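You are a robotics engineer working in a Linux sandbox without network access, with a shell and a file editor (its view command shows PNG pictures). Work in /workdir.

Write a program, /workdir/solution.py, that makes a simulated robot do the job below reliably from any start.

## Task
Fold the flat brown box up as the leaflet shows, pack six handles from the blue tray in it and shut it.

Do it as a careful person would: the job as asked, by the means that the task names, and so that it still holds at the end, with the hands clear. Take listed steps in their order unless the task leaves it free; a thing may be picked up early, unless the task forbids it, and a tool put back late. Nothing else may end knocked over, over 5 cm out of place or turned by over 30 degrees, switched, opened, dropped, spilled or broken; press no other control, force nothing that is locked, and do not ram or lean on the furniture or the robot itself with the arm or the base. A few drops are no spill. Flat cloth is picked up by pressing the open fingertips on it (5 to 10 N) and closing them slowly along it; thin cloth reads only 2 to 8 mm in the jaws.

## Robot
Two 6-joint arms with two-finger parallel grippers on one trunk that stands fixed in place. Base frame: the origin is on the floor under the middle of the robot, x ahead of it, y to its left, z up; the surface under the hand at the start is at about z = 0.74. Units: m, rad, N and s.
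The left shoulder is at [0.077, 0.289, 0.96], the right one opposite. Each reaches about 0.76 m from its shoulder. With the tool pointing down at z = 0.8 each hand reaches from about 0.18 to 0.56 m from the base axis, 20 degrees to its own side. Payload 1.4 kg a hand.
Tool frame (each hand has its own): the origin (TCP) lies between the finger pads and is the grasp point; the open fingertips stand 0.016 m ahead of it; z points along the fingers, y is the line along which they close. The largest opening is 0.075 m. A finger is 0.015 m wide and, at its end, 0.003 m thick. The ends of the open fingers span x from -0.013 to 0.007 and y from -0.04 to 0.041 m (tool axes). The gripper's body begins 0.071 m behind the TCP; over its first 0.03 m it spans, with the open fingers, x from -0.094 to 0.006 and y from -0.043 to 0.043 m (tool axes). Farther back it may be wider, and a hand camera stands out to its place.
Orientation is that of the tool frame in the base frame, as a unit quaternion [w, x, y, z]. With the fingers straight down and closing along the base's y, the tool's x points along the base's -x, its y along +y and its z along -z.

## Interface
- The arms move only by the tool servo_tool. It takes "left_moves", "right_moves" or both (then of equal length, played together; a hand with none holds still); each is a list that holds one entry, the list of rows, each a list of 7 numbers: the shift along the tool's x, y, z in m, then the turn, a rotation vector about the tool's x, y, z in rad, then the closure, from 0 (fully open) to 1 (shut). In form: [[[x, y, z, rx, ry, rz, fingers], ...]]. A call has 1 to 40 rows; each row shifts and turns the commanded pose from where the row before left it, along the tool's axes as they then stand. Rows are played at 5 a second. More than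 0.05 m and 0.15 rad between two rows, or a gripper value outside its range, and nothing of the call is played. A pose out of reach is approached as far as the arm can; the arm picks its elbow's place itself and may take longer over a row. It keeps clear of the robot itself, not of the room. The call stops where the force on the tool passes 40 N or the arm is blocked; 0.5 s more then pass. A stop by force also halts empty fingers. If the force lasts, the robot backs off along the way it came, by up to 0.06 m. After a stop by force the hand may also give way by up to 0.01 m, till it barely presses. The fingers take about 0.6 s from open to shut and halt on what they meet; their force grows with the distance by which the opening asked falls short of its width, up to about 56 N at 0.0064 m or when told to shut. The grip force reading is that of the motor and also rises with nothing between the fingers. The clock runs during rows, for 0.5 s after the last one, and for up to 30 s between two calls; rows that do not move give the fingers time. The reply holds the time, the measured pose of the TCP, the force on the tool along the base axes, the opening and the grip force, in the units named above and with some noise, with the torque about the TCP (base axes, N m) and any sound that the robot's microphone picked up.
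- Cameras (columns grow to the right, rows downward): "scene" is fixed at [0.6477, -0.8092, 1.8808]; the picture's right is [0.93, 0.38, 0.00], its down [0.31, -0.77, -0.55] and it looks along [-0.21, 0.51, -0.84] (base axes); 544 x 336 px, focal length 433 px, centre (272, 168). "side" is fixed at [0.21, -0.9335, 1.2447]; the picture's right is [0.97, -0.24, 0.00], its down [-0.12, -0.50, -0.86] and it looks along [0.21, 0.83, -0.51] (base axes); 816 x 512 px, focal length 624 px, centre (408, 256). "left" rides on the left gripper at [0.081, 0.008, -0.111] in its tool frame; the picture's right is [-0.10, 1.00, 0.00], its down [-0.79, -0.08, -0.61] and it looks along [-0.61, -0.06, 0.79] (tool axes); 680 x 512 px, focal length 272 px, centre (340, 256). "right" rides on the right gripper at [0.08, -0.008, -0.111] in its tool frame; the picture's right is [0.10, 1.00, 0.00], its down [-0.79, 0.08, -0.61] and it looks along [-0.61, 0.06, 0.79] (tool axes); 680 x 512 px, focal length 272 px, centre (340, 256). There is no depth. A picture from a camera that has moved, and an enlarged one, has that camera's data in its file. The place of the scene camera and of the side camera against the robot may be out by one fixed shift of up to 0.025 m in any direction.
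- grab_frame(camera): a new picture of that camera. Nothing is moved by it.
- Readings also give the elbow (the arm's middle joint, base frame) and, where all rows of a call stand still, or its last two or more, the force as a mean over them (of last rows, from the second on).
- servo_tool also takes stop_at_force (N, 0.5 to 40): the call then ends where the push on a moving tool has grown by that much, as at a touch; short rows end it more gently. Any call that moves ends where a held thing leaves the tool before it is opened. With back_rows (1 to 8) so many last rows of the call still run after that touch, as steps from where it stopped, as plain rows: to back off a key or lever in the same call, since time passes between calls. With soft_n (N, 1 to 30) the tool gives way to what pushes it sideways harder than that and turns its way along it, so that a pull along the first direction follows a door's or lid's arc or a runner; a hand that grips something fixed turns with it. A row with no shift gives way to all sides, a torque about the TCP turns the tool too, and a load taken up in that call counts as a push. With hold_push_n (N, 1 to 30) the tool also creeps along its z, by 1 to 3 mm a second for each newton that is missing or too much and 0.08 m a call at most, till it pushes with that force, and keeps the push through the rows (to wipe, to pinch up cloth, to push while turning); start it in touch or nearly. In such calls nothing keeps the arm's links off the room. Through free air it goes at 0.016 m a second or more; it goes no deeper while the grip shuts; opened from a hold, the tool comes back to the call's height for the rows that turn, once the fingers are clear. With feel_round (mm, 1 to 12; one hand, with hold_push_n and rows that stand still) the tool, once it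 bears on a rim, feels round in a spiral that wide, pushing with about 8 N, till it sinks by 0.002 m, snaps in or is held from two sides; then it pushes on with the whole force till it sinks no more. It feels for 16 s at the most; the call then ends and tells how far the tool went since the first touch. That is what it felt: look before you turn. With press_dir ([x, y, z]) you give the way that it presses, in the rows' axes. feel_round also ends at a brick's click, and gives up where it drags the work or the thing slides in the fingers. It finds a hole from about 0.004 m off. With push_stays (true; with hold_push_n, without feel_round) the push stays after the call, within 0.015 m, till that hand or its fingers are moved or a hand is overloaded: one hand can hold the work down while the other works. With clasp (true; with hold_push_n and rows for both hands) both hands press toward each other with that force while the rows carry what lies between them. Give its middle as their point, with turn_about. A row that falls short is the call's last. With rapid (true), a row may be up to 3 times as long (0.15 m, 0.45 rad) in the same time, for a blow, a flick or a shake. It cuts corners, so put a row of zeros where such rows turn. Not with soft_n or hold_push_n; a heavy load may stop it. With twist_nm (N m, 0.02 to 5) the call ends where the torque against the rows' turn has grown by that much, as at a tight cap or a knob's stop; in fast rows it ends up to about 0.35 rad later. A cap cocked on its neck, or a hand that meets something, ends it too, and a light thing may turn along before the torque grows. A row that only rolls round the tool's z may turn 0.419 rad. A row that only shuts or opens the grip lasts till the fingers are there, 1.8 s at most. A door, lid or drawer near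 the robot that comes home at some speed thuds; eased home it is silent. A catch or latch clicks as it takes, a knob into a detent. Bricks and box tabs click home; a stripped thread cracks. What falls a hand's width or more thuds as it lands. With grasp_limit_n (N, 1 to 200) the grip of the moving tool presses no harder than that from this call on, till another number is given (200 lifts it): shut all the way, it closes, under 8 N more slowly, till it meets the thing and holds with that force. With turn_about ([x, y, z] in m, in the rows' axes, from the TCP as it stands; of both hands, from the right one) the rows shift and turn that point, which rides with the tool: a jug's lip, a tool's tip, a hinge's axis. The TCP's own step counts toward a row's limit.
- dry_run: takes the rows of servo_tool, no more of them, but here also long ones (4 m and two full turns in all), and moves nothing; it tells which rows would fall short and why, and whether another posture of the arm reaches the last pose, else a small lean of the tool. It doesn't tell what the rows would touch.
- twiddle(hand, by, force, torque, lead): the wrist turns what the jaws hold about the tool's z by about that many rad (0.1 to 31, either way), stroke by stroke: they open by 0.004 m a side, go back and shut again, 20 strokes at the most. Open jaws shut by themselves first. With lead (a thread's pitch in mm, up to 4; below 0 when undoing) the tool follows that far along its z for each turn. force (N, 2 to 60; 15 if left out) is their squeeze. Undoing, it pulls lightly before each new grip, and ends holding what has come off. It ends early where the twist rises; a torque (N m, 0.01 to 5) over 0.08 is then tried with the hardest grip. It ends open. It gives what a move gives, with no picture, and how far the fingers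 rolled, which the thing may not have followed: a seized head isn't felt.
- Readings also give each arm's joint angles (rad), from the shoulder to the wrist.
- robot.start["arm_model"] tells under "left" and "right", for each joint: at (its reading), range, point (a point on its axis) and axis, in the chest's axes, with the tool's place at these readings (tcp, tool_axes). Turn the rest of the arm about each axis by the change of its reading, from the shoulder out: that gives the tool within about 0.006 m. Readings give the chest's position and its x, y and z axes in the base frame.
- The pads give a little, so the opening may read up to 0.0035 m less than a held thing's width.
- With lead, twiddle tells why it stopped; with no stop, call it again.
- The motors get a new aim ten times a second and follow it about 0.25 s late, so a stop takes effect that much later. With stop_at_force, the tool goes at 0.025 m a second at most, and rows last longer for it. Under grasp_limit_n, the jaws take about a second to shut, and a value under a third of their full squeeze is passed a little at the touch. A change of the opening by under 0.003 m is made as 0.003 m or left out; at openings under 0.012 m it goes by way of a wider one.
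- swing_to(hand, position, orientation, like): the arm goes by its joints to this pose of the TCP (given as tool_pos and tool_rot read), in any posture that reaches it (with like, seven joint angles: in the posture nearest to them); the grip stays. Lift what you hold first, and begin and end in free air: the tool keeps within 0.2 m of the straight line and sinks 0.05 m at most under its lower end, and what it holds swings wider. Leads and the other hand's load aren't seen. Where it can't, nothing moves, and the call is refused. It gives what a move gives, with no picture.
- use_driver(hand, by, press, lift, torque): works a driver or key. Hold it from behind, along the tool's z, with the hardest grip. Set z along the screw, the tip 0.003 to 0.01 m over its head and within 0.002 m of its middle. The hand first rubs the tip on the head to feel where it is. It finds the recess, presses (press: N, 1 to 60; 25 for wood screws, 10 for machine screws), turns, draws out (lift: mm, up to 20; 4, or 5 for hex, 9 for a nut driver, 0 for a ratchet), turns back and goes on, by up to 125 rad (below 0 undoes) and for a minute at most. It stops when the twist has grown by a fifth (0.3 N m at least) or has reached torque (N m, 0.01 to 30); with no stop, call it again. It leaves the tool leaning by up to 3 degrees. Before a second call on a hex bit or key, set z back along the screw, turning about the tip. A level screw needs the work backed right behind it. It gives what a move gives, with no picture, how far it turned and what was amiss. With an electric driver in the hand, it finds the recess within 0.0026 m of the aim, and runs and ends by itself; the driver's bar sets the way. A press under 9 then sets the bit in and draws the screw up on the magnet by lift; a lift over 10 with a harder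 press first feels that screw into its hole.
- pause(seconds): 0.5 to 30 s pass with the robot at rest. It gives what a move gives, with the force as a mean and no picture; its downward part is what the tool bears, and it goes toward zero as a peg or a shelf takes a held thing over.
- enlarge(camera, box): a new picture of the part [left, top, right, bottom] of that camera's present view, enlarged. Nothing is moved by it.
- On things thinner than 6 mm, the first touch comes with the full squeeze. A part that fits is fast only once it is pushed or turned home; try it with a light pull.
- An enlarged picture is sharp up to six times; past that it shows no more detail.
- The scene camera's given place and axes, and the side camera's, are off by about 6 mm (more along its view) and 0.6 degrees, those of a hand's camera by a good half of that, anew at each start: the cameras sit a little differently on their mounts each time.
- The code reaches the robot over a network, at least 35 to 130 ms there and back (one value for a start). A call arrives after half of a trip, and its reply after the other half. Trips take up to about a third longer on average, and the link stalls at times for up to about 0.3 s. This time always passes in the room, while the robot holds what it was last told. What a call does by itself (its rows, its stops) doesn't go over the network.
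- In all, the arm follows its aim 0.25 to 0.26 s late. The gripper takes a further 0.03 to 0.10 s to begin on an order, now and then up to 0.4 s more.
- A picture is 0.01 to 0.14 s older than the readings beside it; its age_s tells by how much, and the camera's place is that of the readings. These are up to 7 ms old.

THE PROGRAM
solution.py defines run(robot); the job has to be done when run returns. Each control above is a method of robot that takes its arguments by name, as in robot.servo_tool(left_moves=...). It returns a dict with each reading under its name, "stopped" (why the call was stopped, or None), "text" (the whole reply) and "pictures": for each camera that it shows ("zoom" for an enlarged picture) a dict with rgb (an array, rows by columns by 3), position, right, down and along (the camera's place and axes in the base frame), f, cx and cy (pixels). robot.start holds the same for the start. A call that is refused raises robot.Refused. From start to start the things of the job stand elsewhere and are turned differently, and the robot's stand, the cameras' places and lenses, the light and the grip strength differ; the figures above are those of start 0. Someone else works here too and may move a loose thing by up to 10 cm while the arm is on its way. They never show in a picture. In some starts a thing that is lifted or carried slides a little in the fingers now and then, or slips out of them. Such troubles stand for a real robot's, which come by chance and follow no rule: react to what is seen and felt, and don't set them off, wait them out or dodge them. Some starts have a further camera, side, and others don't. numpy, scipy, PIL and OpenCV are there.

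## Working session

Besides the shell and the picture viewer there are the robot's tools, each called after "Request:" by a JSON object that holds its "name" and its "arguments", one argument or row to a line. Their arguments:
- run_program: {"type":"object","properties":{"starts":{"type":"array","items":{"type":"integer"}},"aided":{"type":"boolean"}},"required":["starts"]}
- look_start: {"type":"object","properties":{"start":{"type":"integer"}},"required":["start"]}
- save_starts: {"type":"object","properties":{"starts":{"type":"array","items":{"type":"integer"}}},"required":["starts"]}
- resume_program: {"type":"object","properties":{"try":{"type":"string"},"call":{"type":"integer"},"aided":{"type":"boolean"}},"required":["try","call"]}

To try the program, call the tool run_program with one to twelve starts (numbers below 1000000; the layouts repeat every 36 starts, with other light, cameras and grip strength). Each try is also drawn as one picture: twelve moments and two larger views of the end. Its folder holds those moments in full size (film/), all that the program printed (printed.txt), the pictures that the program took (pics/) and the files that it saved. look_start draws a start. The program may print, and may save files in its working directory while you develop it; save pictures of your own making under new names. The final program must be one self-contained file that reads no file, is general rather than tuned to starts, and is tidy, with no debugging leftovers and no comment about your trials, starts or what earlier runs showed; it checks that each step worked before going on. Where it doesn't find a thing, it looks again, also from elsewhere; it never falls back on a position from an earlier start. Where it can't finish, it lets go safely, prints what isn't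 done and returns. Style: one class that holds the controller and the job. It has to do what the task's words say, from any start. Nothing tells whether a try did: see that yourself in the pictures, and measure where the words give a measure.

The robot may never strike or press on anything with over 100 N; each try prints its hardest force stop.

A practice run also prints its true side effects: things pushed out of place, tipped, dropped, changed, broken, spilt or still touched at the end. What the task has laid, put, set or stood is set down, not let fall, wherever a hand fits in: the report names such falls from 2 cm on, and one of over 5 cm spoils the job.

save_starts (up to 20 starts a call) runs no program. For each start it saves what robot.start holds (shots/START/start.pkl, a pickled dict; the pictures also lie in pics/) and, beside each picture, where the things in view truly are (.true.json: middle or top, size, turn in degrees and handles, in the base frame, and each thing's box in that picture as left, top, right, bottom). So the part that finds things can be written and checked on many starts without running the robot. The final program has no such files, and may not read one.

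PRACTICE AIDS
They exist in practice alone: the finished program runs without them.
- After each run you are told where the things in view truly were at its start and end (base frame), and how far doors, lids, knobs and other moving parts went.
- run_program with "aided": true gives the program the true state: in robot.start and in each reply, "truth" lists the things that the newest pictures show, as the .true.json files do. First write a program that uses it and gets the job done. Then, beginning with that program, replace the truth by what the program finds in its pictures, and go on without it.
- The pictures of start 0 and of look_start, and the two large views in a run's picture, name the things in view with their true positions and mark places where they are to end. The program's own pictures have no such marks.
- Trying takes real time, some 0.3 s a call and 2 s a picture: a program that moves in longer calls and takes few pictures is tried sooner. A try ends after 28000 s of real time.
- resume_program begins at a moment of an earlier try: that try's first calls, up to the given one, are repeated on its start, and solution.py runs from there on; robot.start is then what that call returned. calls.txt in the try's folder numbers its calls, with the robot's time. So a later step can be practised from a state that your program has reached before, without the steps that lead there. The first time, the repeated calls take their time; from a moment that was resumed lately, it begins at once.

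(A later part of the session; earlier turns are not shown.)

Request:
{"name": "run_program", "arguments": {
  "starts": [0,1,2,4,6,8,9,10,12,13],
  "aided": true
}}

```text
start 0: the program ran to its end; ended at 1745 s after 898 calls; force stops 0; side effects: none; picture: runs/089_start0/film.png
truly, at the start (base frame, m): flat brown box middle [0.385, -0.231, 0.741], turned -180.0 degrees; handle middle [0.368, 0.07, 0.757], turned 73.0 degrees; flat brown box inside top [0.385, -0.233, 0.743], turned -180.0 degrees; handle middle [0.399, 0.135, 0.757], turned 63.0 degrees; handle middle [0.445, 0.034, 0.757], turned 62.0 degrees; handle middle [0.476, 0.099, 0.757], turned 70.0 degrees; handle middle [0.553, 0.063, 0.757], turned 59.0 degrees; handle middle [0.522, -0.002, 0.757], turned 69.0 degrees; flat brown box right front ear middle [0.274, -0.13, 0.741], turned to -0.0 degrees (shut 90.0, open 0.0); flat brown box front wall middle [0.384, -0.131, 0.741], turned to -0.0 degrees (shut 90.0, open 0.0); flat brown box wall top middle [0.384, -0.103, 0.741], turned to -0.0 degrees (shut 90.0, open 0.0); flat brown box inner wall middle [0.384, -0.076, 0.741], turned to 0.0 degrees (shut 90.0, open 0.0); flat brown box right side middle [0.274, -0.232, 0.741], turned to 0.0 degrees (shut 90.0, open 0.0); blue tray middle [0.46, 0.066, 0.746], turned 65.0 degrees; flat brown box left front ear middle [0.495, -0.128, 0.741], turned to -0.0 degrees (shut 90.0, open 0.0); flat brown box right back ear middle [0.275, -0.332, 0.741], turned to 0.0 degrees (shut 90.0, open 0.0)
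truly, at the end (base frame, m): flat brown box middle [0.416, -0.115, 0.741], turned 159.0 degrees; handle middle [0.443, -0.163, 0.756], turned 69.0 degrees; flat brown box inside top [0.415, -0.117, 0.743], turned 159.0 degrees; handle middle [0.467, -0.093, 0.756], turned 71.0 degrees; handle middle [0.459, -0.133, 0.756], turned 70.0 degrees; handle middle [0.377, -0.139, 0.756], turned 70.0 degrees; handle middle [0.405, -0.07, 0.756], turned 72.0 degrees; handle middle [0.391, -0.102, 0.756], turned 70.0 degrees; flat brown box right back ear middle [0.334, -0.163, 0.766], turned to 89.4 degrees (shut 90.0, open 0.0); flat brown box back wall middle [0.388, -0.188, 0.766], turned to 87.2 degrees (shut 90.0, open 0.0); flat brown box left back ear middle [0.446, -0.205, 0.766], turned to 89.4 degrees (shut 90.0, open 0.0); flat brown box lid middle [0.413, -0.122, 0.792], turned to 90.7 degrees (shut 90.0, open 0.0); flat brown box right lid wing middle [0.337, -0.089, 0.774], turned to 87.6 degrees (shut 90.0, open 0.0); flat brown box right side middle [0.334, -0.084, 0.766], turned to 89.0 degrees (shut 90.0, open 0.0); flat brown box left lid wing middle [0.492, -0.148, 0.774], turned to 87.6 degrees (shut 90.0, open 0.0); blue tray middle [0.461, 0.068, 0.746], turned 65.0 degrees
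truly, parts that move: flat brown box right front ear turns from 90 (shut) to 0 (open) degrees: -0 at the start, -9.7 to 156.7 on the way, 89.6 at the end; flat brown box front wall turns from 90 (shut) to 0 (open) degrees: -0 at the start, -5.1 to 91.4 on the way, 89.4 at the end; flat brown box wall top turns from 90 (shut) to 0 (open) degrees: -0 at the start, -0.2 to 98.7 on the way, 83.7 at the end; flat brown box inner wall turns from 90 (shut) to 0 (open) degrees: 0 at the start, 0 to 110 on the way, 95.4 at the end; flat brown box right side turns from 90 (shut) to 0 (open) degrees: 0 at the start, 0 to 140.9 on the way, 89 at the end; flat brown box left front ear turns from 90 (shut) to 0 (open) degrees: -0 at the start, -0.7 to 156.3 on the way, 89.6 at the end; flat brown box right back ear turns from 90 (shut) to 0 (open) degrees: 0 at the start, -10 to 156.8 on the way, 89.4 at the end; flat brown box left side turns from 90 (shut) to 0 (open) degrees: 0 at the start, 0 to 138.6 on the way, 88.8 at the end

start 1: the program ran to its end; ended at 1292 s after 659 calls; force stops 0; side effects: none; picture: runs/089_start1/film.png
truly, at the start (base frame, m): flat brown box middle [0.52, -0.174, 0.741], turned 171.0 degrees; handle middle [0.445, 0.177, 0.757], turned 93.0 degrees; flat brown box inside top [0.52, -0.176, 0.743], turned 171.0 degrees; handle middle [0.537, 0.113, 0.757], turned 92.0 degrees; handle middle [0.53, 0.185, 0.757], turned 100.0 degrees; handle middle [0.452, 0.105, 0.757], turned 103.0 degrees; handle middle [0.614, 0.193, 0.757], turned 89.0 degrees; handle middle [0.621, 0.121, 0.757], turned 99.0 degrees; flat brown box right front ear middle [0.426, -0.056, 0.741], turned to -0.0 degrees (shut 90.0, open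 0.0); flat brown box right side middle [0.411, -0.158, 0.741], turned to 0.0 degrees (shut 90.0, open 0.0); flat brown box right back ear middle [0.396, -0.257, 0.741], turned to 0.0 degrees (shut 90.0, open 0.0); flat brown box front wall middle [0.535, -0.075, 0.741], turned to -0.0 degrees (shut 90.0, open 0.0); flat brown box wall top middle [0.539, -0.047, 0.742], turned to -0.0 degrees (shut 90.0, open 0.0); flat brown box inner wall middle [0.543, -0.021, 0.742], turned to -0.0 degrees (shut 90.0, open 0.0); flat brown box back wall middle [0.505, -0.274, 0.741], turned to 0.0 degrees (shut 90.0, open 0.0); flat brown box right lid wing middle [0.391, -0.356, 0.741], turned to 0.0 degrees (shut 90.0, open 0.0)
truly, at the end (base frame, m): flat brown box middle [0.418, -0.122, 0.741], turned 156.0 degrees; handle middle [0.444, -0.176, 0.756], turned 65.0 degrees; flat brown box inside top [0.417, -0.124, 0.743], turned 156.0 degrees; handle middle [0.473, -0.108, 0.756], turned 66.0 degrees; handle middle [0.457, -0.14, 0.756], turned 64.0 degrees; handle middle [0.378, -0.144, 0.756], turned 68.0 degrees; handle middle [0.407, -0.077, 0.756], turned 66.0 degrees; handle middle [0.391, -0.112, 0.756], turned 68.0 degrees; flat brown box right back ear middle [0.334, -0.165, 0.766], turned to 89.4 degrees (shut 90.0, open 0.0); flat brown box back wall middle [0.387, -0.193, 0.766], turned to 87.3 degrees (shut 90.0, open 0.0); flat brown box left back ear middle [0.443, -0.213, 0.766], turned to 89.4 degrees (shut 90.0, open 0.0); flat brown box lid middle [0.415, -0.129, 0.791], turned to 91.6 degrees (shut 90.0, open 0.0); flat brown box right lid wing middle [0.34, -0.092, 0.773], turned to 87.6 degrees (shut 90.0, open 0.0); flat brown box right side middle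 [0.338, -0.087, 0.766], turned to 89.1 degrees (shut 90.0, open 0.0); flat brown box left lid wing middle [0.492, -0.159, 0.773], turned to 87.6 degrees (shut 90.0, open 0.0); flat brown box left side middle [0.497, -0.157, 0.766], turned to 89.1 degrees (shut 90.0, open 0.0)
truly, parts that move: flat brown box right front ear turns from 90 (shut) to 0 (open) degrees: -0 at the start, -6.1 to 157.6 on the way, 89.6 at the end; flat brown box right side turns from 90 (shut) to 0 (open) degrees: 0 at the start, 0 to 138.8 on the way, 89.1 at the end; flat brown box right back ear turns from 90 (shut) to 0 (open) degrees: 0 at the start, -6.3 to 157.1 on the way, 89.4 at the end; flat brown box front wall turns from 90 (shut) to 0 (open) degrees: -0 at the start, -1.1 to 91.4 on the way, 89.4 at the end; flat brown box wall top turns from 90 (shut) to 0 (open) degrees: -0 at the start, -0.2 to 98.4 on the way, 85.7 at the end; flat brown box inner wall turns from 90 (shut) to 0 (open) degrees: -0 at the start, -0 to 107.9 on the way, 93.4 at the end; flat brown box back wall turns from 90 (shut) to 0 (open) degrees: 0 at the start, -1.7 to 90.6 on the way, 87.3 at the end; flat brown box right lid wing turns from 90 (shut) to 0 (open) degrees: 0 at the start, 0 to 149.6 on the way, 87.6 at the end

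start 2: the program ran to its end; ended at 194 s after 112 calls; force stops 0; side effects: none; picture: runs/089_start2/film.png
truly, at the start (base frame, m): flat brown box middle [0.499, -0.175, 0.741], turned 167.0 degrees; handle middle [0.565, 0.17, 0.757], turned -66.0 degrees; flat brown box inside top [0.498, -0.177, 0.743], turned 167.0 degrees; handle middle [0.423, 0.053, 0.757], turned -80.0 degrees; handle middle [0.586, 0.101, 0.757], turned -76.0 degrees; handle middle [0.504, 0.077, 0.757], turned -69.0 degrees; handle middle [0.484, 0.146, 0.757], turned -77.0 degrees; handle middle [0.402, 0.122, 0.757], turned -70.0 degrees; flat brown box right side middle [0.391, -0.151, 0.741], turned to 0.0 degrees (shut 90.0, open 0.0); flat brown box right back ear middle [0.369, -0.249, 0.741], turned to 0.0 degrees (shut 90.0, open 0.0); flat brown box right front ear middle [0.413, -0.051, 0.741], turned to -0.0 degrees (shut 90.0, open 0.0); flat brown box back wall middle [0.477, -0.274, 0.741], turned to -0.0 degrees (shut 90.0, open 0.0); flat brown box right lid wing middle [0.358, -0.348, 0.741], turned to 0.0 degrees (shut 90.0, open 0.0); flat brown box front wall middle [0.52, -0.077, 0.741], turned to -0.0 degrees (shut 90.0, open 0.0); flat brown box lid middle [0.456, -0.367, 0.741], turned to 0.0 degrees (shut 90.0, open 0.0); flat brown box wall top middle [0.526, -0.05, 0.741], turned to -0.0 degrees (shut 90.0, open 0.0)
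truly, at the end (base frame, m): flat brown box middle [0.491, -0.176, 0.741], turned 167.0 degrees; handle middle [0.565, 0.17, 0.757], turned -66.0 degrees; flat brown box inside top [0.49, -0.178, 0.743], turned 167.0 degrees; handle middle [0.423, 0.053, 0.757], turned -80.0 degrees; handle middle [0.586, 0.101, 0.757], turned -76.0 degrees; handle middle [0.504, 0.077, 0.757], turned -69.0 degrees; handle middle [0.484, 0.146, 0.757], turned -77.0 degrees; handle middle [0.402, 0.122, 0.757], turned -70.0 degrees; flat brown box right lid wing middle [0.349, -0.349, 0.742], turned to 0.0 degrees (shut 90.0, open 0.0); flat brown box right back ear middle [0.363, -0.25, 0.75], turned to 0.1 degrees (shut 90.0, open 0.0); flat brown box lid middle [0.448, -0.368, 0.742], turned to -0.1 degrees (shut 90.0, open 0.0); flat brown box right side middle [0.385, -0.152, 0.751], turned to 21.9 degrees (shut 90.0, open 0.0); flat brown box back wall middle [0.469, -0.275, 0.742], turned to 0.1 degrees (shut 90.0, open 0.0); flat brown box lid flap middle [0.428, -0.457, 0.742], turned to 0.0 degrees (shut 90.0, open 0.0); blue tray middle [0.494, 0.112, 0.746], turned -74.0 degrees; flat brown box left lid wing middle [0.545, -0.393, 0.742], turned to -0.0 degrees (shut 90.0, open 0.0)
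truly, parts that move: flat brown box right side turns from 90 (shut) to 0 (open) degrees: 0 at the start, 0 to 21.9 on the way, 21.9 at the end; flat brown box right back ear turns from 90 (shut) to 0 (open) degrees: 0 at the start, 0 to 0.1 on the way, 0.1 at the end; flat brown box right front ear turns from 90 (shut) to 0 (open) degrees: -0 at the start, -0 to -0 on the way, -0 at the end; flat brown box back wall turns from 90 (shut) to 0 (open) degrees: -0 at the start, -0 to 0.2 on the way, 0.1 at the end; flat brown box right lid wing turns from 90 (shut) to 0 (open) degrees: 0 at the start, 0 to 0 on the way, 0 at the end; flat brown box front wall turns from 90 (shut) to 0 (open) degrees: -0 at the start, -0 to 0.3 on the way, 0.2 at the end; flat brown box lid turns from 90 (shut) to 0 (open) degrees: 0 at the start, -0.2 to 0 on the way, -0.1 at the end; flat brown box wall top turns from 90 (shut) to 0 (open) degrees: -0 at the start, -0 to -0 on the way, -0 at the end

start 4: the program ran to its end; ended at 1180 s after 622 calls; force stops 0; side effects: none; picture: runs/089_start4/film.png
truly, at the start (base frame, m): flat brown box middle [0.368, -0.062, 0.741], turned 162.0 degrees; handle middle [0.391, 0.211, 0.757], turned -92.0 degrees; flat brown box inside top [0.367, -0.064, 0.743], turned 162.0 degrees; handle middle [0.56, 0.222, 0.757], turned -88.0 degrees; handle middle [0.475, 0.216, 0.757], turned -81.0 degrees; handle middle [0.471, 0.288, 0.757], turned -89.0 degrees; handle middle [0.386, 0.283, 0.757], turned -82.0 degrees; handle middle [0.556, 0.293, 0.757], turned -78.0 degrees; flat brown box right side middle [0.263, -0.028, 0.741], turned to 0.0 degrees (shut 90.0, open 0.0); flat brown box right back ear middle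 [0.232, -0.123, 0.741], turned to 0.0 degrees (shut 90.0, open 0.0); flat brown box right front ear middle [0.294, 0.069, 0.741], turned to -0.0 degrees (shut 90.0, open 0.0); blue tray middle [0.473, 0.252, 0.746], turned -86.0 degrees; flat brown box back wall middle [0.337, -0.158, 0.741], turned to -0.0 degrees (shut 90.0, open 0.0); flat brown box front wall middle [0.399, 0.034, 0.741], turned to -0.0 degrees (shut 90.0, open 0.0); flat brown box wall top middle [0.407, 0.06, 0.741], turned to -0.0 degrees (shut 90.0, open 0.0); flat brown box inner wall middle [0.416, 0.086, 0.741], turned to 0.0 degrees (shut 90.0, open 0.0)
truly, at the end (base frame, m): flat brown box middle [0.362, -0.14, 0.741], turned 155.0 degrees; handle middle [0.391, 0.211, 0.757], turned -92.0 degrees; flat brown box inside top [0.362, -0.142, 0.743], turned 155.0 degrees; handle middle [0.56, 0.222, 0.757], turned -88.0 degrees; handle middle [0.475, 0.216, 0.757], turned -81.0 degrees; handle middle [0.471, 0.288, 0.757], turned -89.0 degrees; handle middle [0.386, 0.283, 0.757], turned -82.0 degrees; handle middle [0.556, 0.293, 0.757], turned -78.0 degrees; flat brown box lid middle [0.278, -0.318, 0.742], turned to -0.2 degrees (shut 90.0, open 0.0); flat brown box lid flap middle [0.239, -0.4, 0.742], turned to 0.8 degrees (shut 90.0, open 0.0); flat brown box right lid wing middle [0.186, -0.277, 0.742], turned to 1.0 degrees (shut 90.0, open 0.0); flat brown box left lid wing middle [0.367, -0.364, 0.742], turned to 0.9 degrees (shut 90.0, open 0.0); flat brown box right back ear middle [0.273, -0.179, 0.77], turned to 90.0 degrees (shut 90.0, open 0.0); flat brown box left back ear middle [0.389, -0.234, 0.77], turned to 89.4 degrees (shut 90.0, open 0.0); flat brown box back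 wall middle [0.319, -0.231, 0.742], turned to 0.1 degrees (shut 90.0, open 0.0); blue tray middle [0.473, 0.252, 0.746], turned -86.0 degrees
truly, parts that move: flat brown box right side turns from 90 (shut) to 0 (open) degrees: 0 at the start, 0 to 140.2 on the way, 80.5 at the end; flat brown box right back ear turns from 90 (shut) to 0 (open) degrees: 0 at the start, -8.5 to 157 on the way, 90 at the end; flat brown box right front ear turns from 90 (shut) to 0 (open) degrees: -0 at the start, -8.2 to 157.1 on the way, 92.1 at the end; flat brown box back wall turns from 90 (shut) to 0 (open) degrees: -0 at the start, -0.1 to 1.1 on the way, 0.1 at the end; flat brown box front wall turns from 90 (shut) to 0 (open) degrees: -0 at the start, -0.1 to 91.2 on the way, 48.6 at the end; flat brown box wall top turns from 90 (shut) to 0 (open) degrees: -0 at the start, -12.7 to 98.7 on the way, 8.3 at the end; flat brown box inner wall turns from 90 (shut) to 0 (open) degrees: 0 at the start, 0 to 150.3 on the way, 88.5 at the end; flat brown box right lid wing turns from 90 (shut) to 0 (open) degrees: 0 at the start, 0 to 1 on the way, 1 at the end

start 6: the program ran to its end; ended at 1886 s after 895 calls; force stops 0; side effects: none; picture: runs/089_start6/film.png
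truly, at the start (base frame, m): flat brown box middle [0.475, -0.174, 0.741], turned -161.0 degrees; handle middle [0.578, 0.077, 0.757], turned -81.0 degrees; flat brown box inside top [0.475, -0.175, 0.743], turned -161.0 degrees; handle middle [0.573, 0.149, 0.757], turned -89.0 degrees; handle middle [0.658, 0.155, 0.757], turned -78.0 degrees; handle middle [0.494, 0.071, 0.757], turned -92.0 degrees; handle middle [0.663, 0.083, 0.757], turned -88.0 degrees; handle middle [0.488, 0.142, 0.757], turned -82.0 degrees; flat brown box right front ear middle [0.337, -0.114, 0.741], turned to -0.0 degrees (shut 90.0, open 0.0); flat brown box right side middle [0.37, -0.21, 0.741], turned to 0.0 degrees (shut 90.0, open 0.0); flat brown box wall top middle [0.432, -0.053, 0.741], turned to -0.0 degrees (shut 90.0, open 0.0); flat brown box front wall middle [0.441, -0.079, 0.741], turned to -0.0 degrees (shut 90.0, open 0.0); flat brown box inner wall middle [0.423, -0.027, 0.741], turned to 0.0 degrees (shut 90.0, open 0.0); flat brown box right back ear middle [0.404, -0.305, 0.741], turned to 0.0 degrees (shut 90.0, open 0.0); flat brown box left front ear middle [0.545, -0.04, 0.741], turned to -0.0 degrees (shut 90.0, open 0.0); flat brown box back wall middle [0.508, -0.269, 0.741], turned to -0.0 degrees (shut 90.0, open 0.0)
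truly, at the end (base frame, m): flat brown box middle [0.411, -0.116, 0.741], turned 155.0 degrees; handle middle [0.438, -0.131, 0.756], turned -113.0 degrees; flat brown box inside top [0.41, -0.117, 0.743], turned 155.0 degrees; handle middle [0.358, -0.135, 0.756], turned -113.0 degrees; handle middle [0.423, -0.17, 0.756], turned -114.0 degrees; handle middle [0.456, -0.098, 0.756], turned -115.0 degrees; handle middle [0.393, -0.073, 0.756], turned -115.0 degrees; handle middle [0.663, 0.083, 0.757], turned -88.0 degrees; flat brown box lid flap middle [0.323, -0.301, 0.894], turned to 55.8 degrees (shut 90.0, open 0.0); flat brown box right lid wing middle [0.271, -0.218, 0.835], turned to 87.0 degrees (shut 90.0, open 0.0); flat brown box lid middle [0.341, -0.264, 0.821], turned to 17.4 degrees (shut 90.0, open 0.0); flat brown box left lid wing middle [0.421, -0.289, 0.835], turned to 87.5 degrees (shut 90.0, open 0.0); flat brown box back wall middle [0.369, -0.203, 0.754], turned to 31.9 degrees (shut 90.0, open 0.0); flat brown box right back ear middle [0.326, -0.156, 0.766], turned to 90.5 degrees (shut 90.0, open 0.0); flat brown box left back ear middle [0.434, -0.207, 0.766], turned to 90.6 degrees (shut 90.0, open 0.0); flat brown box right side middle [0.332, -0.079, 0.766], turned to 89.0 degrees (shut 90.0, open 0.0)
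truly, parts that move: flat brown box right front ear turns from 90 (shut) to 0 (open) degrees: -0 at the start, -10.3 to 158.5 on the way, 89.6 at the end; flat brown box right side turns from 90 (shut) to 0 (open) degrees: 0 at the start, 0 to 141.2 on the way, 89 at the end; flat brown box wall top turns from 90 (shut) to 0 (open) degrees: -0 at the start, -0.2 to 98.7 on the way, 85.6 at the end; flat brown box front wall turns from 90 (shut) to 0 (open) degrees: -0 at the start, -0 to 91.3 on the way, 89.4 at the end; flat brown box inner wall turns from 90 (shut) to 0 (open) degrees: 0 at the start, 0 to 108.5 on the way, 93.5 at the end; flat brown box right back ear turns from 90 (shut) to 0 (open) degrees: 0 at the start, -10.5 to 156.6 on the way, 90.5 at the end; flat brown box left front ear turns from 90 (shut) to 0 (open) degrees: -0 at the start, -0.8 to 144.9 on the way, 89.6 at the end; flat brown box back wall turns from 90 (shut) to 0 (open) degrees: -0 at the start, -1.7 to 87.9 on the way, 31.9 at the end

start 8: the program ran to its end; ended at 1626 s after 873 calls; force stops 0; side effects: none; picture: runs/089_start8/film.png
truly, at the start (base frame, m): flat brown box middle [0.441, -0.203, 0.741], turned 166.0 degrees; handle middle [0.454, 0.075, 0.757], turned 108.0 degrees; flat brown box inside top [0.441, -0.205, 0.743], turned 166.0 degrees; handle middle [0.349, 0.112, 0.757], turned 109.0 degrees; handle middle [0.508, 0.172, 0.757], turned 105.0 degrees; handle middle [0.374, 0.044, 0.757], turned 119.0 degrees; handle middle [0.428, 0.142, 0.757], turned 116.0 degrees; handle middle [0.533, 0.105, 0.757], turned 115.0 degrees; flat brown box right side middle [0.333, -0.177, 0.741], turned to 0.0 degrees (shut 90.0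, open 0.0); flat brown box right front ear middle [0.358, -0.077, 0.741], turned to -0.0 degrees (shut 90.0, open 0.0); flat brown box right back ear middle [0.31, -0.274, 0.741], turned to 0.0 degrees (shut 90.0, open 0.0); flat brown box front wall middle [0.465, -0.105, 0.741], turned to -0.0 degrees (shut 90.0, open 0.0); flat brown box wall top middle [0.471, -0.079, 0.741], turned to -0.0 degrees (shut 90.0, open 0.0); flat brown box back wall middle [0.417, -0.301, 0.741], turned to -0.0 degrees (shut 90.0, open 0.0); flat brown box inner wall middle [0.478, -0.052, 0.741], turned to 0.0 degrees (shut 90.0, open 0.0); flat brown box right lid wing middle [0.296, -0.373, 0.741], turned to 0.0 degrees (shut 90.0, open 0.0)
truly, at the end (base frame, m): flat brown box middle [0.42, -0.122, 0.741], turned 156.0 degrees; handle middle [0.444, -0.176, 0.756], turned 67.0 degrees; flat brown box inside top [0.419, -0.124, 0.743], turned 156.0 degrees; handle middle [0.472, -0.107, 0.756], turned 66.0 degrees; handle middle [0.458, -0.141, 0.756], turned 64.0 degrees; handle middle [0.376, -0.147, 0.756], turned 63.0 degrees; handle middle [0.406, -0.077, 0.756], turned 65.0 degrees; handle middle [0.391, -0.111, 0.756], turned 67.0 degrees; flat brown box right back ear middle [0.335, -0.165, 0.766], turned to 89.4 degrees (shut 90.0, open 0.0); flat brown box back wall middle [0.388, -0.193, 0.766], turned to 87.2 degrees (shut 90.0, open 0.0); flat brown box left back ear middle [0.445, -0.214, 0.766], turned to 89.4 degrees (shut 90.0, open 0.0); flat brown box lid middle [0.417, -0.129, 0.792], turned to 91.0 degrees (shut 90.0, open 0.0); flat brown box right lid wing middle [0.343, -0.092, 0.773], turned to 87.6 degrees (shut 90.0, open 0.0); blue tray middle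 [0.439, 0.116, 0.746], turned 109.0 degrees; flat brown box right side middle [0.34, -0.087, 0.766], turned to 89.0 degrees (shut 90.0, open 0.0); flat brown box left lid wing middle [0.494, -0.159, 0.773], turned to 87.6 degrees (shut 90.0, open 0.0)
truly, parts that move: flat brown box right side turns from 90 (shut) to 0 (open) degrees: 0 at the start, 0 to 138.9 on the way, 89 at the end; flat brown box right front ear turns from 90 (shut) to 0 (open) degrees: -0 at the start, -6.3 to 157.5 on the way, 89.6 at the end; flat brown box right back ear turns from 90 (shut) to 0 (open) degrees: 0 at the start, -6.5 to 156.7 on the way, 89.4 at the end; flat brown box front wall turns from 90 (shut) to 0 (open) degrees: -0 at the start, -0.3 to 91.3 on the way, 89.4 at the end; flat brown box wall top turns from 90 (shut) to 0 (open) degrees: -0 at the start, -0.2 to 98.7 on the way, 84.5 at the end; flat brown box back wall turns from 90 (shut) to 0 (open) degrees: -0 at the start, -1.5 to 90.6 on the way, 87.2 at the end; flat brown box inner wall turns from 90 (shut) to 0 (open) degrees: 0 at the start, 0 to 110.5 on the way, 94.6 at the end; flat brown box right lid wing turns from 90 (shut) to 0 (open) degrees: 0 at the start, 0 to 149.1 on the way, 87.6 at the end

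start 9: the program ran to its end; ended at 1261 s after 645 calls; force stops 0; side effects: none; picture: runs/089_start9/film.png
truly, at the start (base frame, m): flat brown box middle [0.412, -0.144, 0.741], turned 157.0 degrees; handle middle [0.473, 0.238, 0.757], turned -91.0 degrees; flat brown box inside top [0.411, -0.146, 0.743], turned 157.0 degrees; handle middle [0.392, 0.162, 0.757], turned -94.0 degrees; handle middle [0.562, 0.17, 0.757], turned -90.0 degrees; handle middle [0.477, 0.166, 0.757], turned -83.0 degrees; handle middle [0.389, 0.234, 0.757], turned -84.0 degrees; handle middle [0.558, 0.242, 0.757], turned -80.0 degrees; flat brown box right side middle [0.31, -0.101, 0.741], turned to 0.0 degrees (shut 90.0, open 0.0); flat brown box right front ear middle [0.35, -0.007, 0.741], turned to -0.0 degrees (shut 90.0, open 0.0); flat brown box right back ear middle [0.271, -0.193, 0.741], turned to 0.0 degrees (shut 90.0, open 0.0); flat brown box front wall middle [0.451, -0.051, 0.741], turned to -0.0 degrees (shut 90.0, open 0.0); flat brown box wall top middle [0.462, -0.026, 0.741], turned to -0.0 degrees (shut 90.0, open 0.0); flat brown box inner wall middle [0.473, -0.001, 0.741], turned to 0.0 degrees (shut 90.0, open 0.0); flat brown box back wall middle [0.373, -0.237, 0.741], turned to -0.0 degrees (shut 90.0, open 0.0); flat brown box right lid wing middle [0.242, -0.289, 0.741], turned to 0.0 degrees (shut 90.0, open 0.0)
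truly, at the end (base frame, m): flat brown box middle [0.416, -0.117, 0.741], turned 156.0 degrees; handle middle [0.431, -0.166, 0.756], turned -113.0 degrees; flat brown box inside top [0.416, -0.119, 0.743], turned 156.0 degrees; handle middle [0.462, -0.098, 0.756], turned -113.0 degrees; handle middle [0.446, -0.132, 0.756], turned -113.0 degrees; handle middle [0.365, -0.135, 0.756], turned -112.0 degrees; handle middle [0.397, -0.067, 0.756], turned -114.0 degrees; handle middle [0.383, -0.102, 0.756], turned -111.0 degrees; flat brown box right back ear middle [0.332, -0.159, 0.766], turned to 89.6 degrees (shut 90.0, open 0.0); flat brown box back wall middle [0.385, -0.188, 0.766], turned to 87.4 degrees (shut 90.0, open 0.0); flat brown box left back ear middle [0.441, -0.208, 0.766], turned to 89.6 degrees (shut 90.0, open 0.0); blue tray middle [0.475, 0.202, 0.746], turned -88.0 degrees; flat brown box lid middle [0.413, -0.123, 0.79], turned to 92.2 degrees (shut 90.0, open 0.0); flat brown box right lid wing middle [0.339, -0.087, 0.772], turned to 87.7 degrees (shut 90.0, open 0.0); flat brown box right side middle [0.337, -0.081, 0.766], turned to 89.1 degrees (shut 90.0, open 0.0); flat brown box left lid wing middle [0.49, -0.155, 0.772], turned to 87.6 degrees (shut 90.0, open 0.0)
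truly, parts that move: flat brown box right side turns from 90 (shut) to 0 (open) degrees: 0 at the start, 0 to 140.1 on the way, 89.1 at the end; flat brown box right front ear turns from 90 (shut) to 0 (open) degrees: -0 at the start, -8.1 to 157.1 on the way, 89.6 at the end; flat brown box right back ear turns from 90 (shut) to 0 (open) degrees: 0 at the start, -8.4 to 156.8 on the way, 89.6 at the end; flat brown box front wall turns from 90 (shut) to 0 (open) degrees: -0 at the start, -0 to 91.4 on the way, 89.4 at the end; flat brown box wall top turns from 90 (shut) to 0 (open) degrees: -0 at the start, -0.2 to 97.9 on the way, 83.7 at the end; flat brown box inner wall turns from 90 (shut) to 0 (open) degrees: 0 at the start, 0 to 108 on the way, 95.4 at the end; flat brown box back wall turns from 90 (shut) to 0 (open) degrees: -0 at the start, -1.9 to 90.6 on the way, 87.4 at the end; flat brown box right lid wing turns from 90 (shut) to 0 (open) degrees: 0 at the start, 0 to 150 on the way, 87.7 at the end

start 10: the program ran to its end; ended at 1340 s after 692 calls; force stops 0; side effects: none; picture: runs/089_start10/film.png
truly, at the start (base frame, m): flat brown box middle [0.405, -0.232, 0.741], turned 171.0 degrees; handle middle [0.522, 0.062, 0.757], turned 88.0 degrees; flat brown box inside top [0.405, -0.234, 0.743], turned 171.0 degrees; handle middle [0.606, 0.052, 0.757], turned 77.0 degrees; handle middle [0.429, 0.0, 0.757], turned 91.0 degrees; handle middle [0.437, 0.072, 0.757], turned 81.0 degrees; handle middle [0.598, -0.019, 0.757], turned 87.0 degrees; handle middle [0.513, -0.01, 0.757], turned 80.0 degrees; flat brown box right front ear middle [0.311, -0.115, 0.741], turned to -0.0 degrees (shut 90.0, open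 0.0); flat brown box right side middle [0.296, -0.216, 0.741], turned to 0.0 degrees (shut 90.0, open 0.0); flat brown box inner wall middle [0.428, -0.079, 0.741], turned to 0.0 degrees (shut 90.0, open 0.0); blue tray middle [0.517, 0.026, 0.746], turned 83.0 degrees; flat brown box front wall middle [0.42, -0.133, 0.741], turned to -0.0 degrees (shut 90.0, open 0.0); flat brown box wall top middle [0.424, -0.106, 0.741], turned to -0.0 degrees (shut 90.0, open 0.0); flat brown box right back ear middle [0.281, -0.315, 0.741], turned to 0.0 degrees (shut 90.0, open 0.0); flat brown box back wall middle [0.39, -0.332, 0.741], turned to -0.0 degrees (shut 90.0, open 0.0)
truly, at the end (base frame, m): flat brown box middle [0.386, -0.156, 0.741], turned 156.0 degrees; handle middle [0.411, -0.209, 0.756], turned 65.0 degrees; flat brown box inside top [0.386, -0.157, 0.743], turned 156.0 degrees; handle middle [0.44, -0.138, 0.756], turned 66.0 degrees; handle middle [0.429, -0.175, 0.756], turned 64.0 degrees; handle middle [0.347, -0.178, 0.756], turned 68.0 degrees; handle middle [0.383, -0.114, 0.756], turned 63.0 degrees; handle middle [0.364, -0.145, 0.756], turned 64.0 degrees; flat brown box back wall middle [0.355, -0.227, 0.766], turned to 87.7 degrees (shut 90.0, open 0.0); flat brown box right back ear middle [0.302, -0.199, 0.766], turned to 89.5 degrees (shut 90.0, open 0.0); flat brown box left back ear middle [0.412, -0.247, 0.766], turned to 89.6 degrees (shut 90.0, open 0.0); flat brown box lid middle [0.384, -0.162, 0.792], turned to 90.4 degrees (shut 90.0, open 0.0); flat brown box right lid wing middle [0.309, -0.126, 0.774], turned to 87.6 degrees (shut 90.0, open 0.0); flat brown box right side middle [0.307, -0.121, 0.766], turned to 89.0 degrees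 (shut 90.0, open 0.0); flat brown box left lid wing middle [0.461, -0.192, 0.774], turned to 87.8 degrees (shut 90.0, open 0.0); flat brown box left side middle [0.466, -0.191, 0.766], turned to 89.0 degrees (shut 90.0, open 0.0)
truly, parts that move: flat brown box right front ear turns from 90 (shut) to 0 (open) degrees: -0 at the start, -11 to 158.2 on the way, 89.6 at the end; flat brown box right side turns from 90 (shut) to 0 (open) degrees: 0 at the start, 0 to 139.8 on the way, 89 at the end; flat brown box inner wall turns from 90 (shut) to 0 (open) degrees: 0 at the start, 0 to 108.8 on the way, 95.9 at the end; flat brown box front wall turns from 90 (shut) to 0 (open) degrees: -0 at the start, -1 to 91.4 on the way, 89.4 at the end; flat brown box wall top turns from 90 (shut) to 0 (open) degrees: -0 at the start, -0.2 to 98.6 on the way, 83.2 at the end; flat brown box right back ear turns from 90 (shut) to 0 (open) degrees: 0 at the start, -11 to 156.6 on the way, 89.5 at the end; flat brown box back wall turns from 90 (shut) to 0 (open) degrees: -0 at the start, -0.3 to 90.6 on the way, 87.7 at the end; flat brown box left front ear turns from 90 (shut) to 0 (open) degrees: -0 at the start, -7.8 to 144.7 on the way, 89.6 at the end

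start 12: the program ran to its end; ended at 1564 s after 820 calls; force stops 0; side effects: none; picture: runs/089_start12/film.png
truly, at the start (base frame, m): flat brown box middle [0.395, -0.096, 0.741], turned -176.0 degrees; handle middle [0.409, 0.228, 0.757], turned -89.0 degrees; flat brown box inside top [0.395, -0.097, 0.743], turned -176.0 degrees; handle middle [0.579, 0.219, 0.757], turned -85.0 degrees; handle middle [0.405, 0.156, 0.757], turned -99.0 degrees; handle middle [0.49, 0.152, 0.757], turned -88.0 degrees; handle middle [0.494, 0.224, 0.757], turned -96.0 degrees; handle middle [0.575, 0.147, 0.757], turned -95.0 degrees; flat brown box right front ear middle [0.278, 0.0, 0.741], turned to -0.0 degrees (shut 90.0, open 0.0); flat brown box right side middle [0.284, -0.103, 0.741], turned to 0.0 degrees (shut 90.0, open 0.0); flat brown box front wall middle [0.388, 0.005, 0.741], turned to -0.0 degrees (shut 90.0, open 0.0); flat brown box wall top middle [0.386, 0.032, 0.741], turned to -0.0 degrees (shut 90.0, open 0.0); flat brown box inner wall middle [0.385, 0.059, 0.741], turned to 0.0 degrees (shut 90.0, open 0.0); blue tray middle [0.492, 0.187, 0.746], turned -93.0 degrees; flat brown box right back ear middle [0.291, -0.203, 0.741], turned to 0.0 degrees (shut 90.0, open 0.0); flat brown box back wall middle [0.401, -0.196, 0.741], turned to -0.0 degrees (shut 90.0, open 0.0)
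truly, at the end (base frame, m): flat brown box middle [0.416, -0.125, 0.741], turned 156.0 degrees; flat brown box inside top [0.416, -0.126, 0.743], turned 156.0 degrees; handle middle [0.447, -0.138, 0.756], turned -113.0 degrees; handle middle [0.398, -0.076, 0.756], turned -115.0 degrees; handle middle [0.384, -0.109, 0.756], turned -115.0 degrees; flat brown box right back ear middle [0.332, -0.168, 0.766], turned to 89.4 degrees (shut 90.0, open 0.0); flat brown box back wall middle [0.385, -0.196, 0.766], turned to 87.2 degrees (shut 90.0, open 0.0); flat brown box left back ear middle [0.442, -0.216, 0.766], turned to 89.4 degrees (shut 90.0, open 0.0); flat brown box lid middle [0.413, -0.132, 0.793], turned to 90.2 degrees (shut 90.0, open 0.0); flat brown box right lid wing middle [0.339, -0.095, 0.775], turned to 87.5 degrees (shut 90.0, open 0.0); flat brown box right side middle [0.337, -0.09, 0.766], turned to 88.9 degrees (shut 90.0, open 0.0); blue tray middle [0.492, 0.187, 0.746], turned -93.0 degrees; flat brown box left lid wing middle [0.491, -0.161, 0.775], turned to 87.5 degrees (shut 90.0, open 0.0); flat brown box left side middle [0.496, -0.16, 0.766], turned to 88.9 degrees (shut 90.0, open 0.0); bare sleeve middle [0.325, -0.617, 0.748], turned 78.0 degrees; flat brown box lid flap middle [0.442, -0.065, 0.776], turned to 88.9 degrees (shut 90.0, open 0.0)
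truly, parts that move: flat brown box right front ear turns from 90 (shut) to 0 (open) degrees: -0 at the start, -12.6 to 157.6 on the way, 89.6 at the end; flat brown box right side turns from 90 (shut) to 0 (open) degrees: 0 at the start, 0 to 140.6 on the way, 88.9 at the end; flat brown box front wall turns from 90 (shut) to 0 (open) degrees: -0 at the start, -0.1 to 91.4 on the way, 89.4 at the end; flat brown box wall top turns from 90 (shut) to 0 (open) degrees: -0 at the start, -0.2 to 97.3 on the way, 82.8 at the end; flat brown box inner wall turns from 90 (shut) to 0 (open) degrees: 0 at the start, 0 to 110.9 on the way, 96.2 at the end; flat brown box right back ear turns from 90 (shut) to 0 (open) degrees: 0 at the start, -12.6 to 156.7 on the way, 89.4 at the end; flat brown box back wall turns from 90 (shut) to 0 (open) degrees: -0 at the start, -0.7 to 90.6 on the way, 87.2 at the end; flat brown box left front ear turns from 90 (shut) to 0 (open) degrees: -0 at the start, -7.7 to 150 on the way, 89.6 at the end

start 13: the program ran to its end; ended at 1381 s after 690 calls; force stops 0; side effects: none; picture: runs/089_start13/film.png
truly, at the start (base frame, m): flat brown box middle [0.506, -0.15, 0.741], turned 167.0 degrees; handle middle [0.57, 0.107, 0.757], turned -77.0 degrees; flat brown box inside top [0.506, -0.152, 0.743], turned 167.0 degrees; handle middle [0.476, 0.167, 0.757], turned -78.0 degrees; handle middle [0.486, 0.096, 0.757], turned -88.0 degrees; handle middle [0.56, 0.179, 0.757], turned -85.0 degrees; handle middle [0.655, 0.119, 0.757], turned -84.0 degrees; handle middle [0.644, 0.191, 0.757], turned -74.0 degrees; flat brown box right side middle [0.398, -0.126, 0.741], turned to 0.0 degrees (shut 90.0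, open 0.0); flat brown box right front ear middle [0.421, -0.026, 0.741], turned to -0.0 degrees (shut 90.0, open 0.0); flat brown box right back ear middle [0.377, -0.224, 0.741], turned to 0.0 degrees (shut 90.0, open 0.0); blue tray middle [0.565, 0.143, 0.746], turned -82.0 degrees; flat brown box front wall middle [0.528, -0.052, 0.741], turned to -0.0 degrees (shut 90.0, open 0.0); flat brown box wall top middle [0.534, -0.025, 0.741], turned to -0.0 degrees (shut 90.0, open 0.0); flat brown box inner wall middle [0.54, 0.001, 0.741], turned to 0.0 degrees (shut 90.0, open 0.0); flat brown box right lid wing middle [0.365, -0.323, 0.741], turned to 0.0 degrees (shut 90.0, open 0.0)
truly, at the end (base frame, m): flat brown box middle [0.41, -0.113, 0.741], turned 157.0 degrees; handle middle [0.426, -0.159, 0.756], turned -112.0 degrees; flat brown box inside top [0.409, -0.115, 0.743], turned 157.0 degrees; handle middle [0.459, -0.093, 0.756], turned -112.0 degrees; handle middle [0.442, -0.128, 0.756], turned -113.0 degrees; handle middle [0.358, -0.134, 0.756], turned -113.0 degrees; handle middle [0.39, -0.065, 0.756], turned -112.0 degrees; handle middle [0.379, -0.102, 0.756], turned -109.0 degrees; flat brown box right back ear middle [0.326, -0.158, 0.766], turned to 89.4 degrees (shut 90.0, open 0.0); flat brown box back wall middle [0.38, -0.185, 0.766], turned to 87.2 degrees (shut 90.0, open 0.0); flat brown box left back ear middle [0.437, -0.204, 0.766], turned to 89.4 degrees (shut 90.0, open 0.0); flat brown box lid middle [0.407, -0.12, 0.792], turned to 90.7 degrees (shut 90.0, open 0.0); flat brown box right lid wing middle [0.332, -0.085, 0.774], turned to 87.8 degrees (shut 90.0, open 0.0); flat brown box right side middle [0.33, -0.08, 0.766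], turned to 89.0 degrees (shut 90.0, open 0.0); flat brown box left lid wing middle [0.485, -0.149, 0.774], turned to 87.6 degrees (shut 90.0, open 0.0); flat brown box left side middle [0.49, -0.147, 0.766], turned to 89.0 degrees (shut 90.0, open 0.0)
truly, parts that move: flat brown box right side turns from 90 (shut) to 0 (open) degrees: 0 at the start, 0 to 137.8 on the way, 89 at the end; flat brown box right front ear turns from 90 (shut) to 0 (open) degrees: -0 at the start, -4.5 to 156.9 on the way, 89.6 at the end; flat brown box right back ear turns from 90 (shut) to 0 (open) degrees: 0 at the start, -4.6 to 156.9 on the way, 89.4 at the end; flat brown box front wall turns from 90 (shut) to 0 (open) degrees: -0 at the start, -0.8 to 91.4 on the way, 89.4 at the end; flat brown box wall top turns from 90 (shut) to 0 (open) degrees: -0 at the start, -0.2 to 98.2 on the way, 83.3 at the end; flat brown box inner wall turns from 90 (shut) to 0 (open) degrees: 0 at the start, 0 to 104.4 on the way, 95.8 at the end; flat brown box right lid wing turns from 90 (shut) to 0 (open) degrees: 0 at the start, 0 to 150.3 on the way, 87.8 at the end; flat brown box back wall turns from 90 (shut) to 0 (open) degrees: -0 at the start, -1.9 to 90.6 on the way, 87.2 at the end
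```

```bash
cd /workdir; tail -5 /tmp/top.txt; ls runs | tail -15; wc -l src/*.py; cat src/b.sh; cat dev/t.sh dev/l.sh
```

```text
    2 root      20   0       0      0      0 S   0.0   0.0   0:00.04 kthreadd
    3 root      20   0       0      0      0 S   0.0   0.0   0:00.00 pool_work+
    4 root       0 -20       0      0      0 I   0.0   0.0   0:00.00 kworker/R+
    5 root       0 -20       0      0      0 I   0.0   0.0   0:00.00 kworker/R+
    6 root       0 -20       0      0      0 I   0.0   0.0   0:00.00 kworker/R+
084_start7
085_start5
086_start5
087_start5
088_start5
089_start0
089_start1
089_start10
089_start12
089_start13
089_start2
089_start4
089_start6
089_start8
089_start9
   213 src/a_geo.py
   397 src/b_vis.py
   451 src/c_ctl.py
   731 src/d_job.py
    10 src/e1.py
    59 src/e2.py
    59 src/e2_front.py
    23 src/e3.py
    32 src/e4.py
     8 src/e5.py
     4 src/e6.py
    20 src/e7.py
     4 src/e8.py
     4 src/e9.py
    85 src/x_dev.py
  2100 total
#!/bin/bash
cd /workdir/src; cat a_geo.py b_vis.py c_ctl.py d_job.py "$@" > ../solution.py; python3 -m py_compile ../solution.py
#!/bin/bash
# t.sh run start [from-call] : the log without the routine lines
f=$(ls -d /workdir/runs/$1*_start$2 | tail -1)/log.txt
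awk -v n=${3:-0} '{ if (match($0, /#[0-9]+/)) c=substr($0,RSTART+1,RLENGTH-1)+0; if (c>=n) print }' $f | grep -v -E "^-- ck|survey|^st |^pinned|^hold|^pinch|^over|^took|^put|plan |${4:-choose}" | sed -E 's/np.float64//g; s/out of reach, approached as far as the arm can: row [0-9]+//; s/; the commanded pose.*//; s/\[[-0-9 |]+\] F [-0-9]+ [-0-9]+ [-0-9]+ (gap [0-9.]+ g [0-9]+)? ?//' | cut -c1-${W:-150}
#!/bin/bash
# l.sh start-glob 'exclude pattern' [width] [run]: compact logs
cd /workdir; N=${4:-$(ls runs | tail -1 | cut -c1-3)}; for r in runs/${N}_start$1; do echo "== $r"; grep -Ev "${2:-zzz}" $r/log.txt | sed 's/np.float64//g; s/np.int64//g; s/ *$//; s/; the commanded pose.*//; s/, approached as far as the arm can//' | uniq | cut -c1-${3:-140}; done
```

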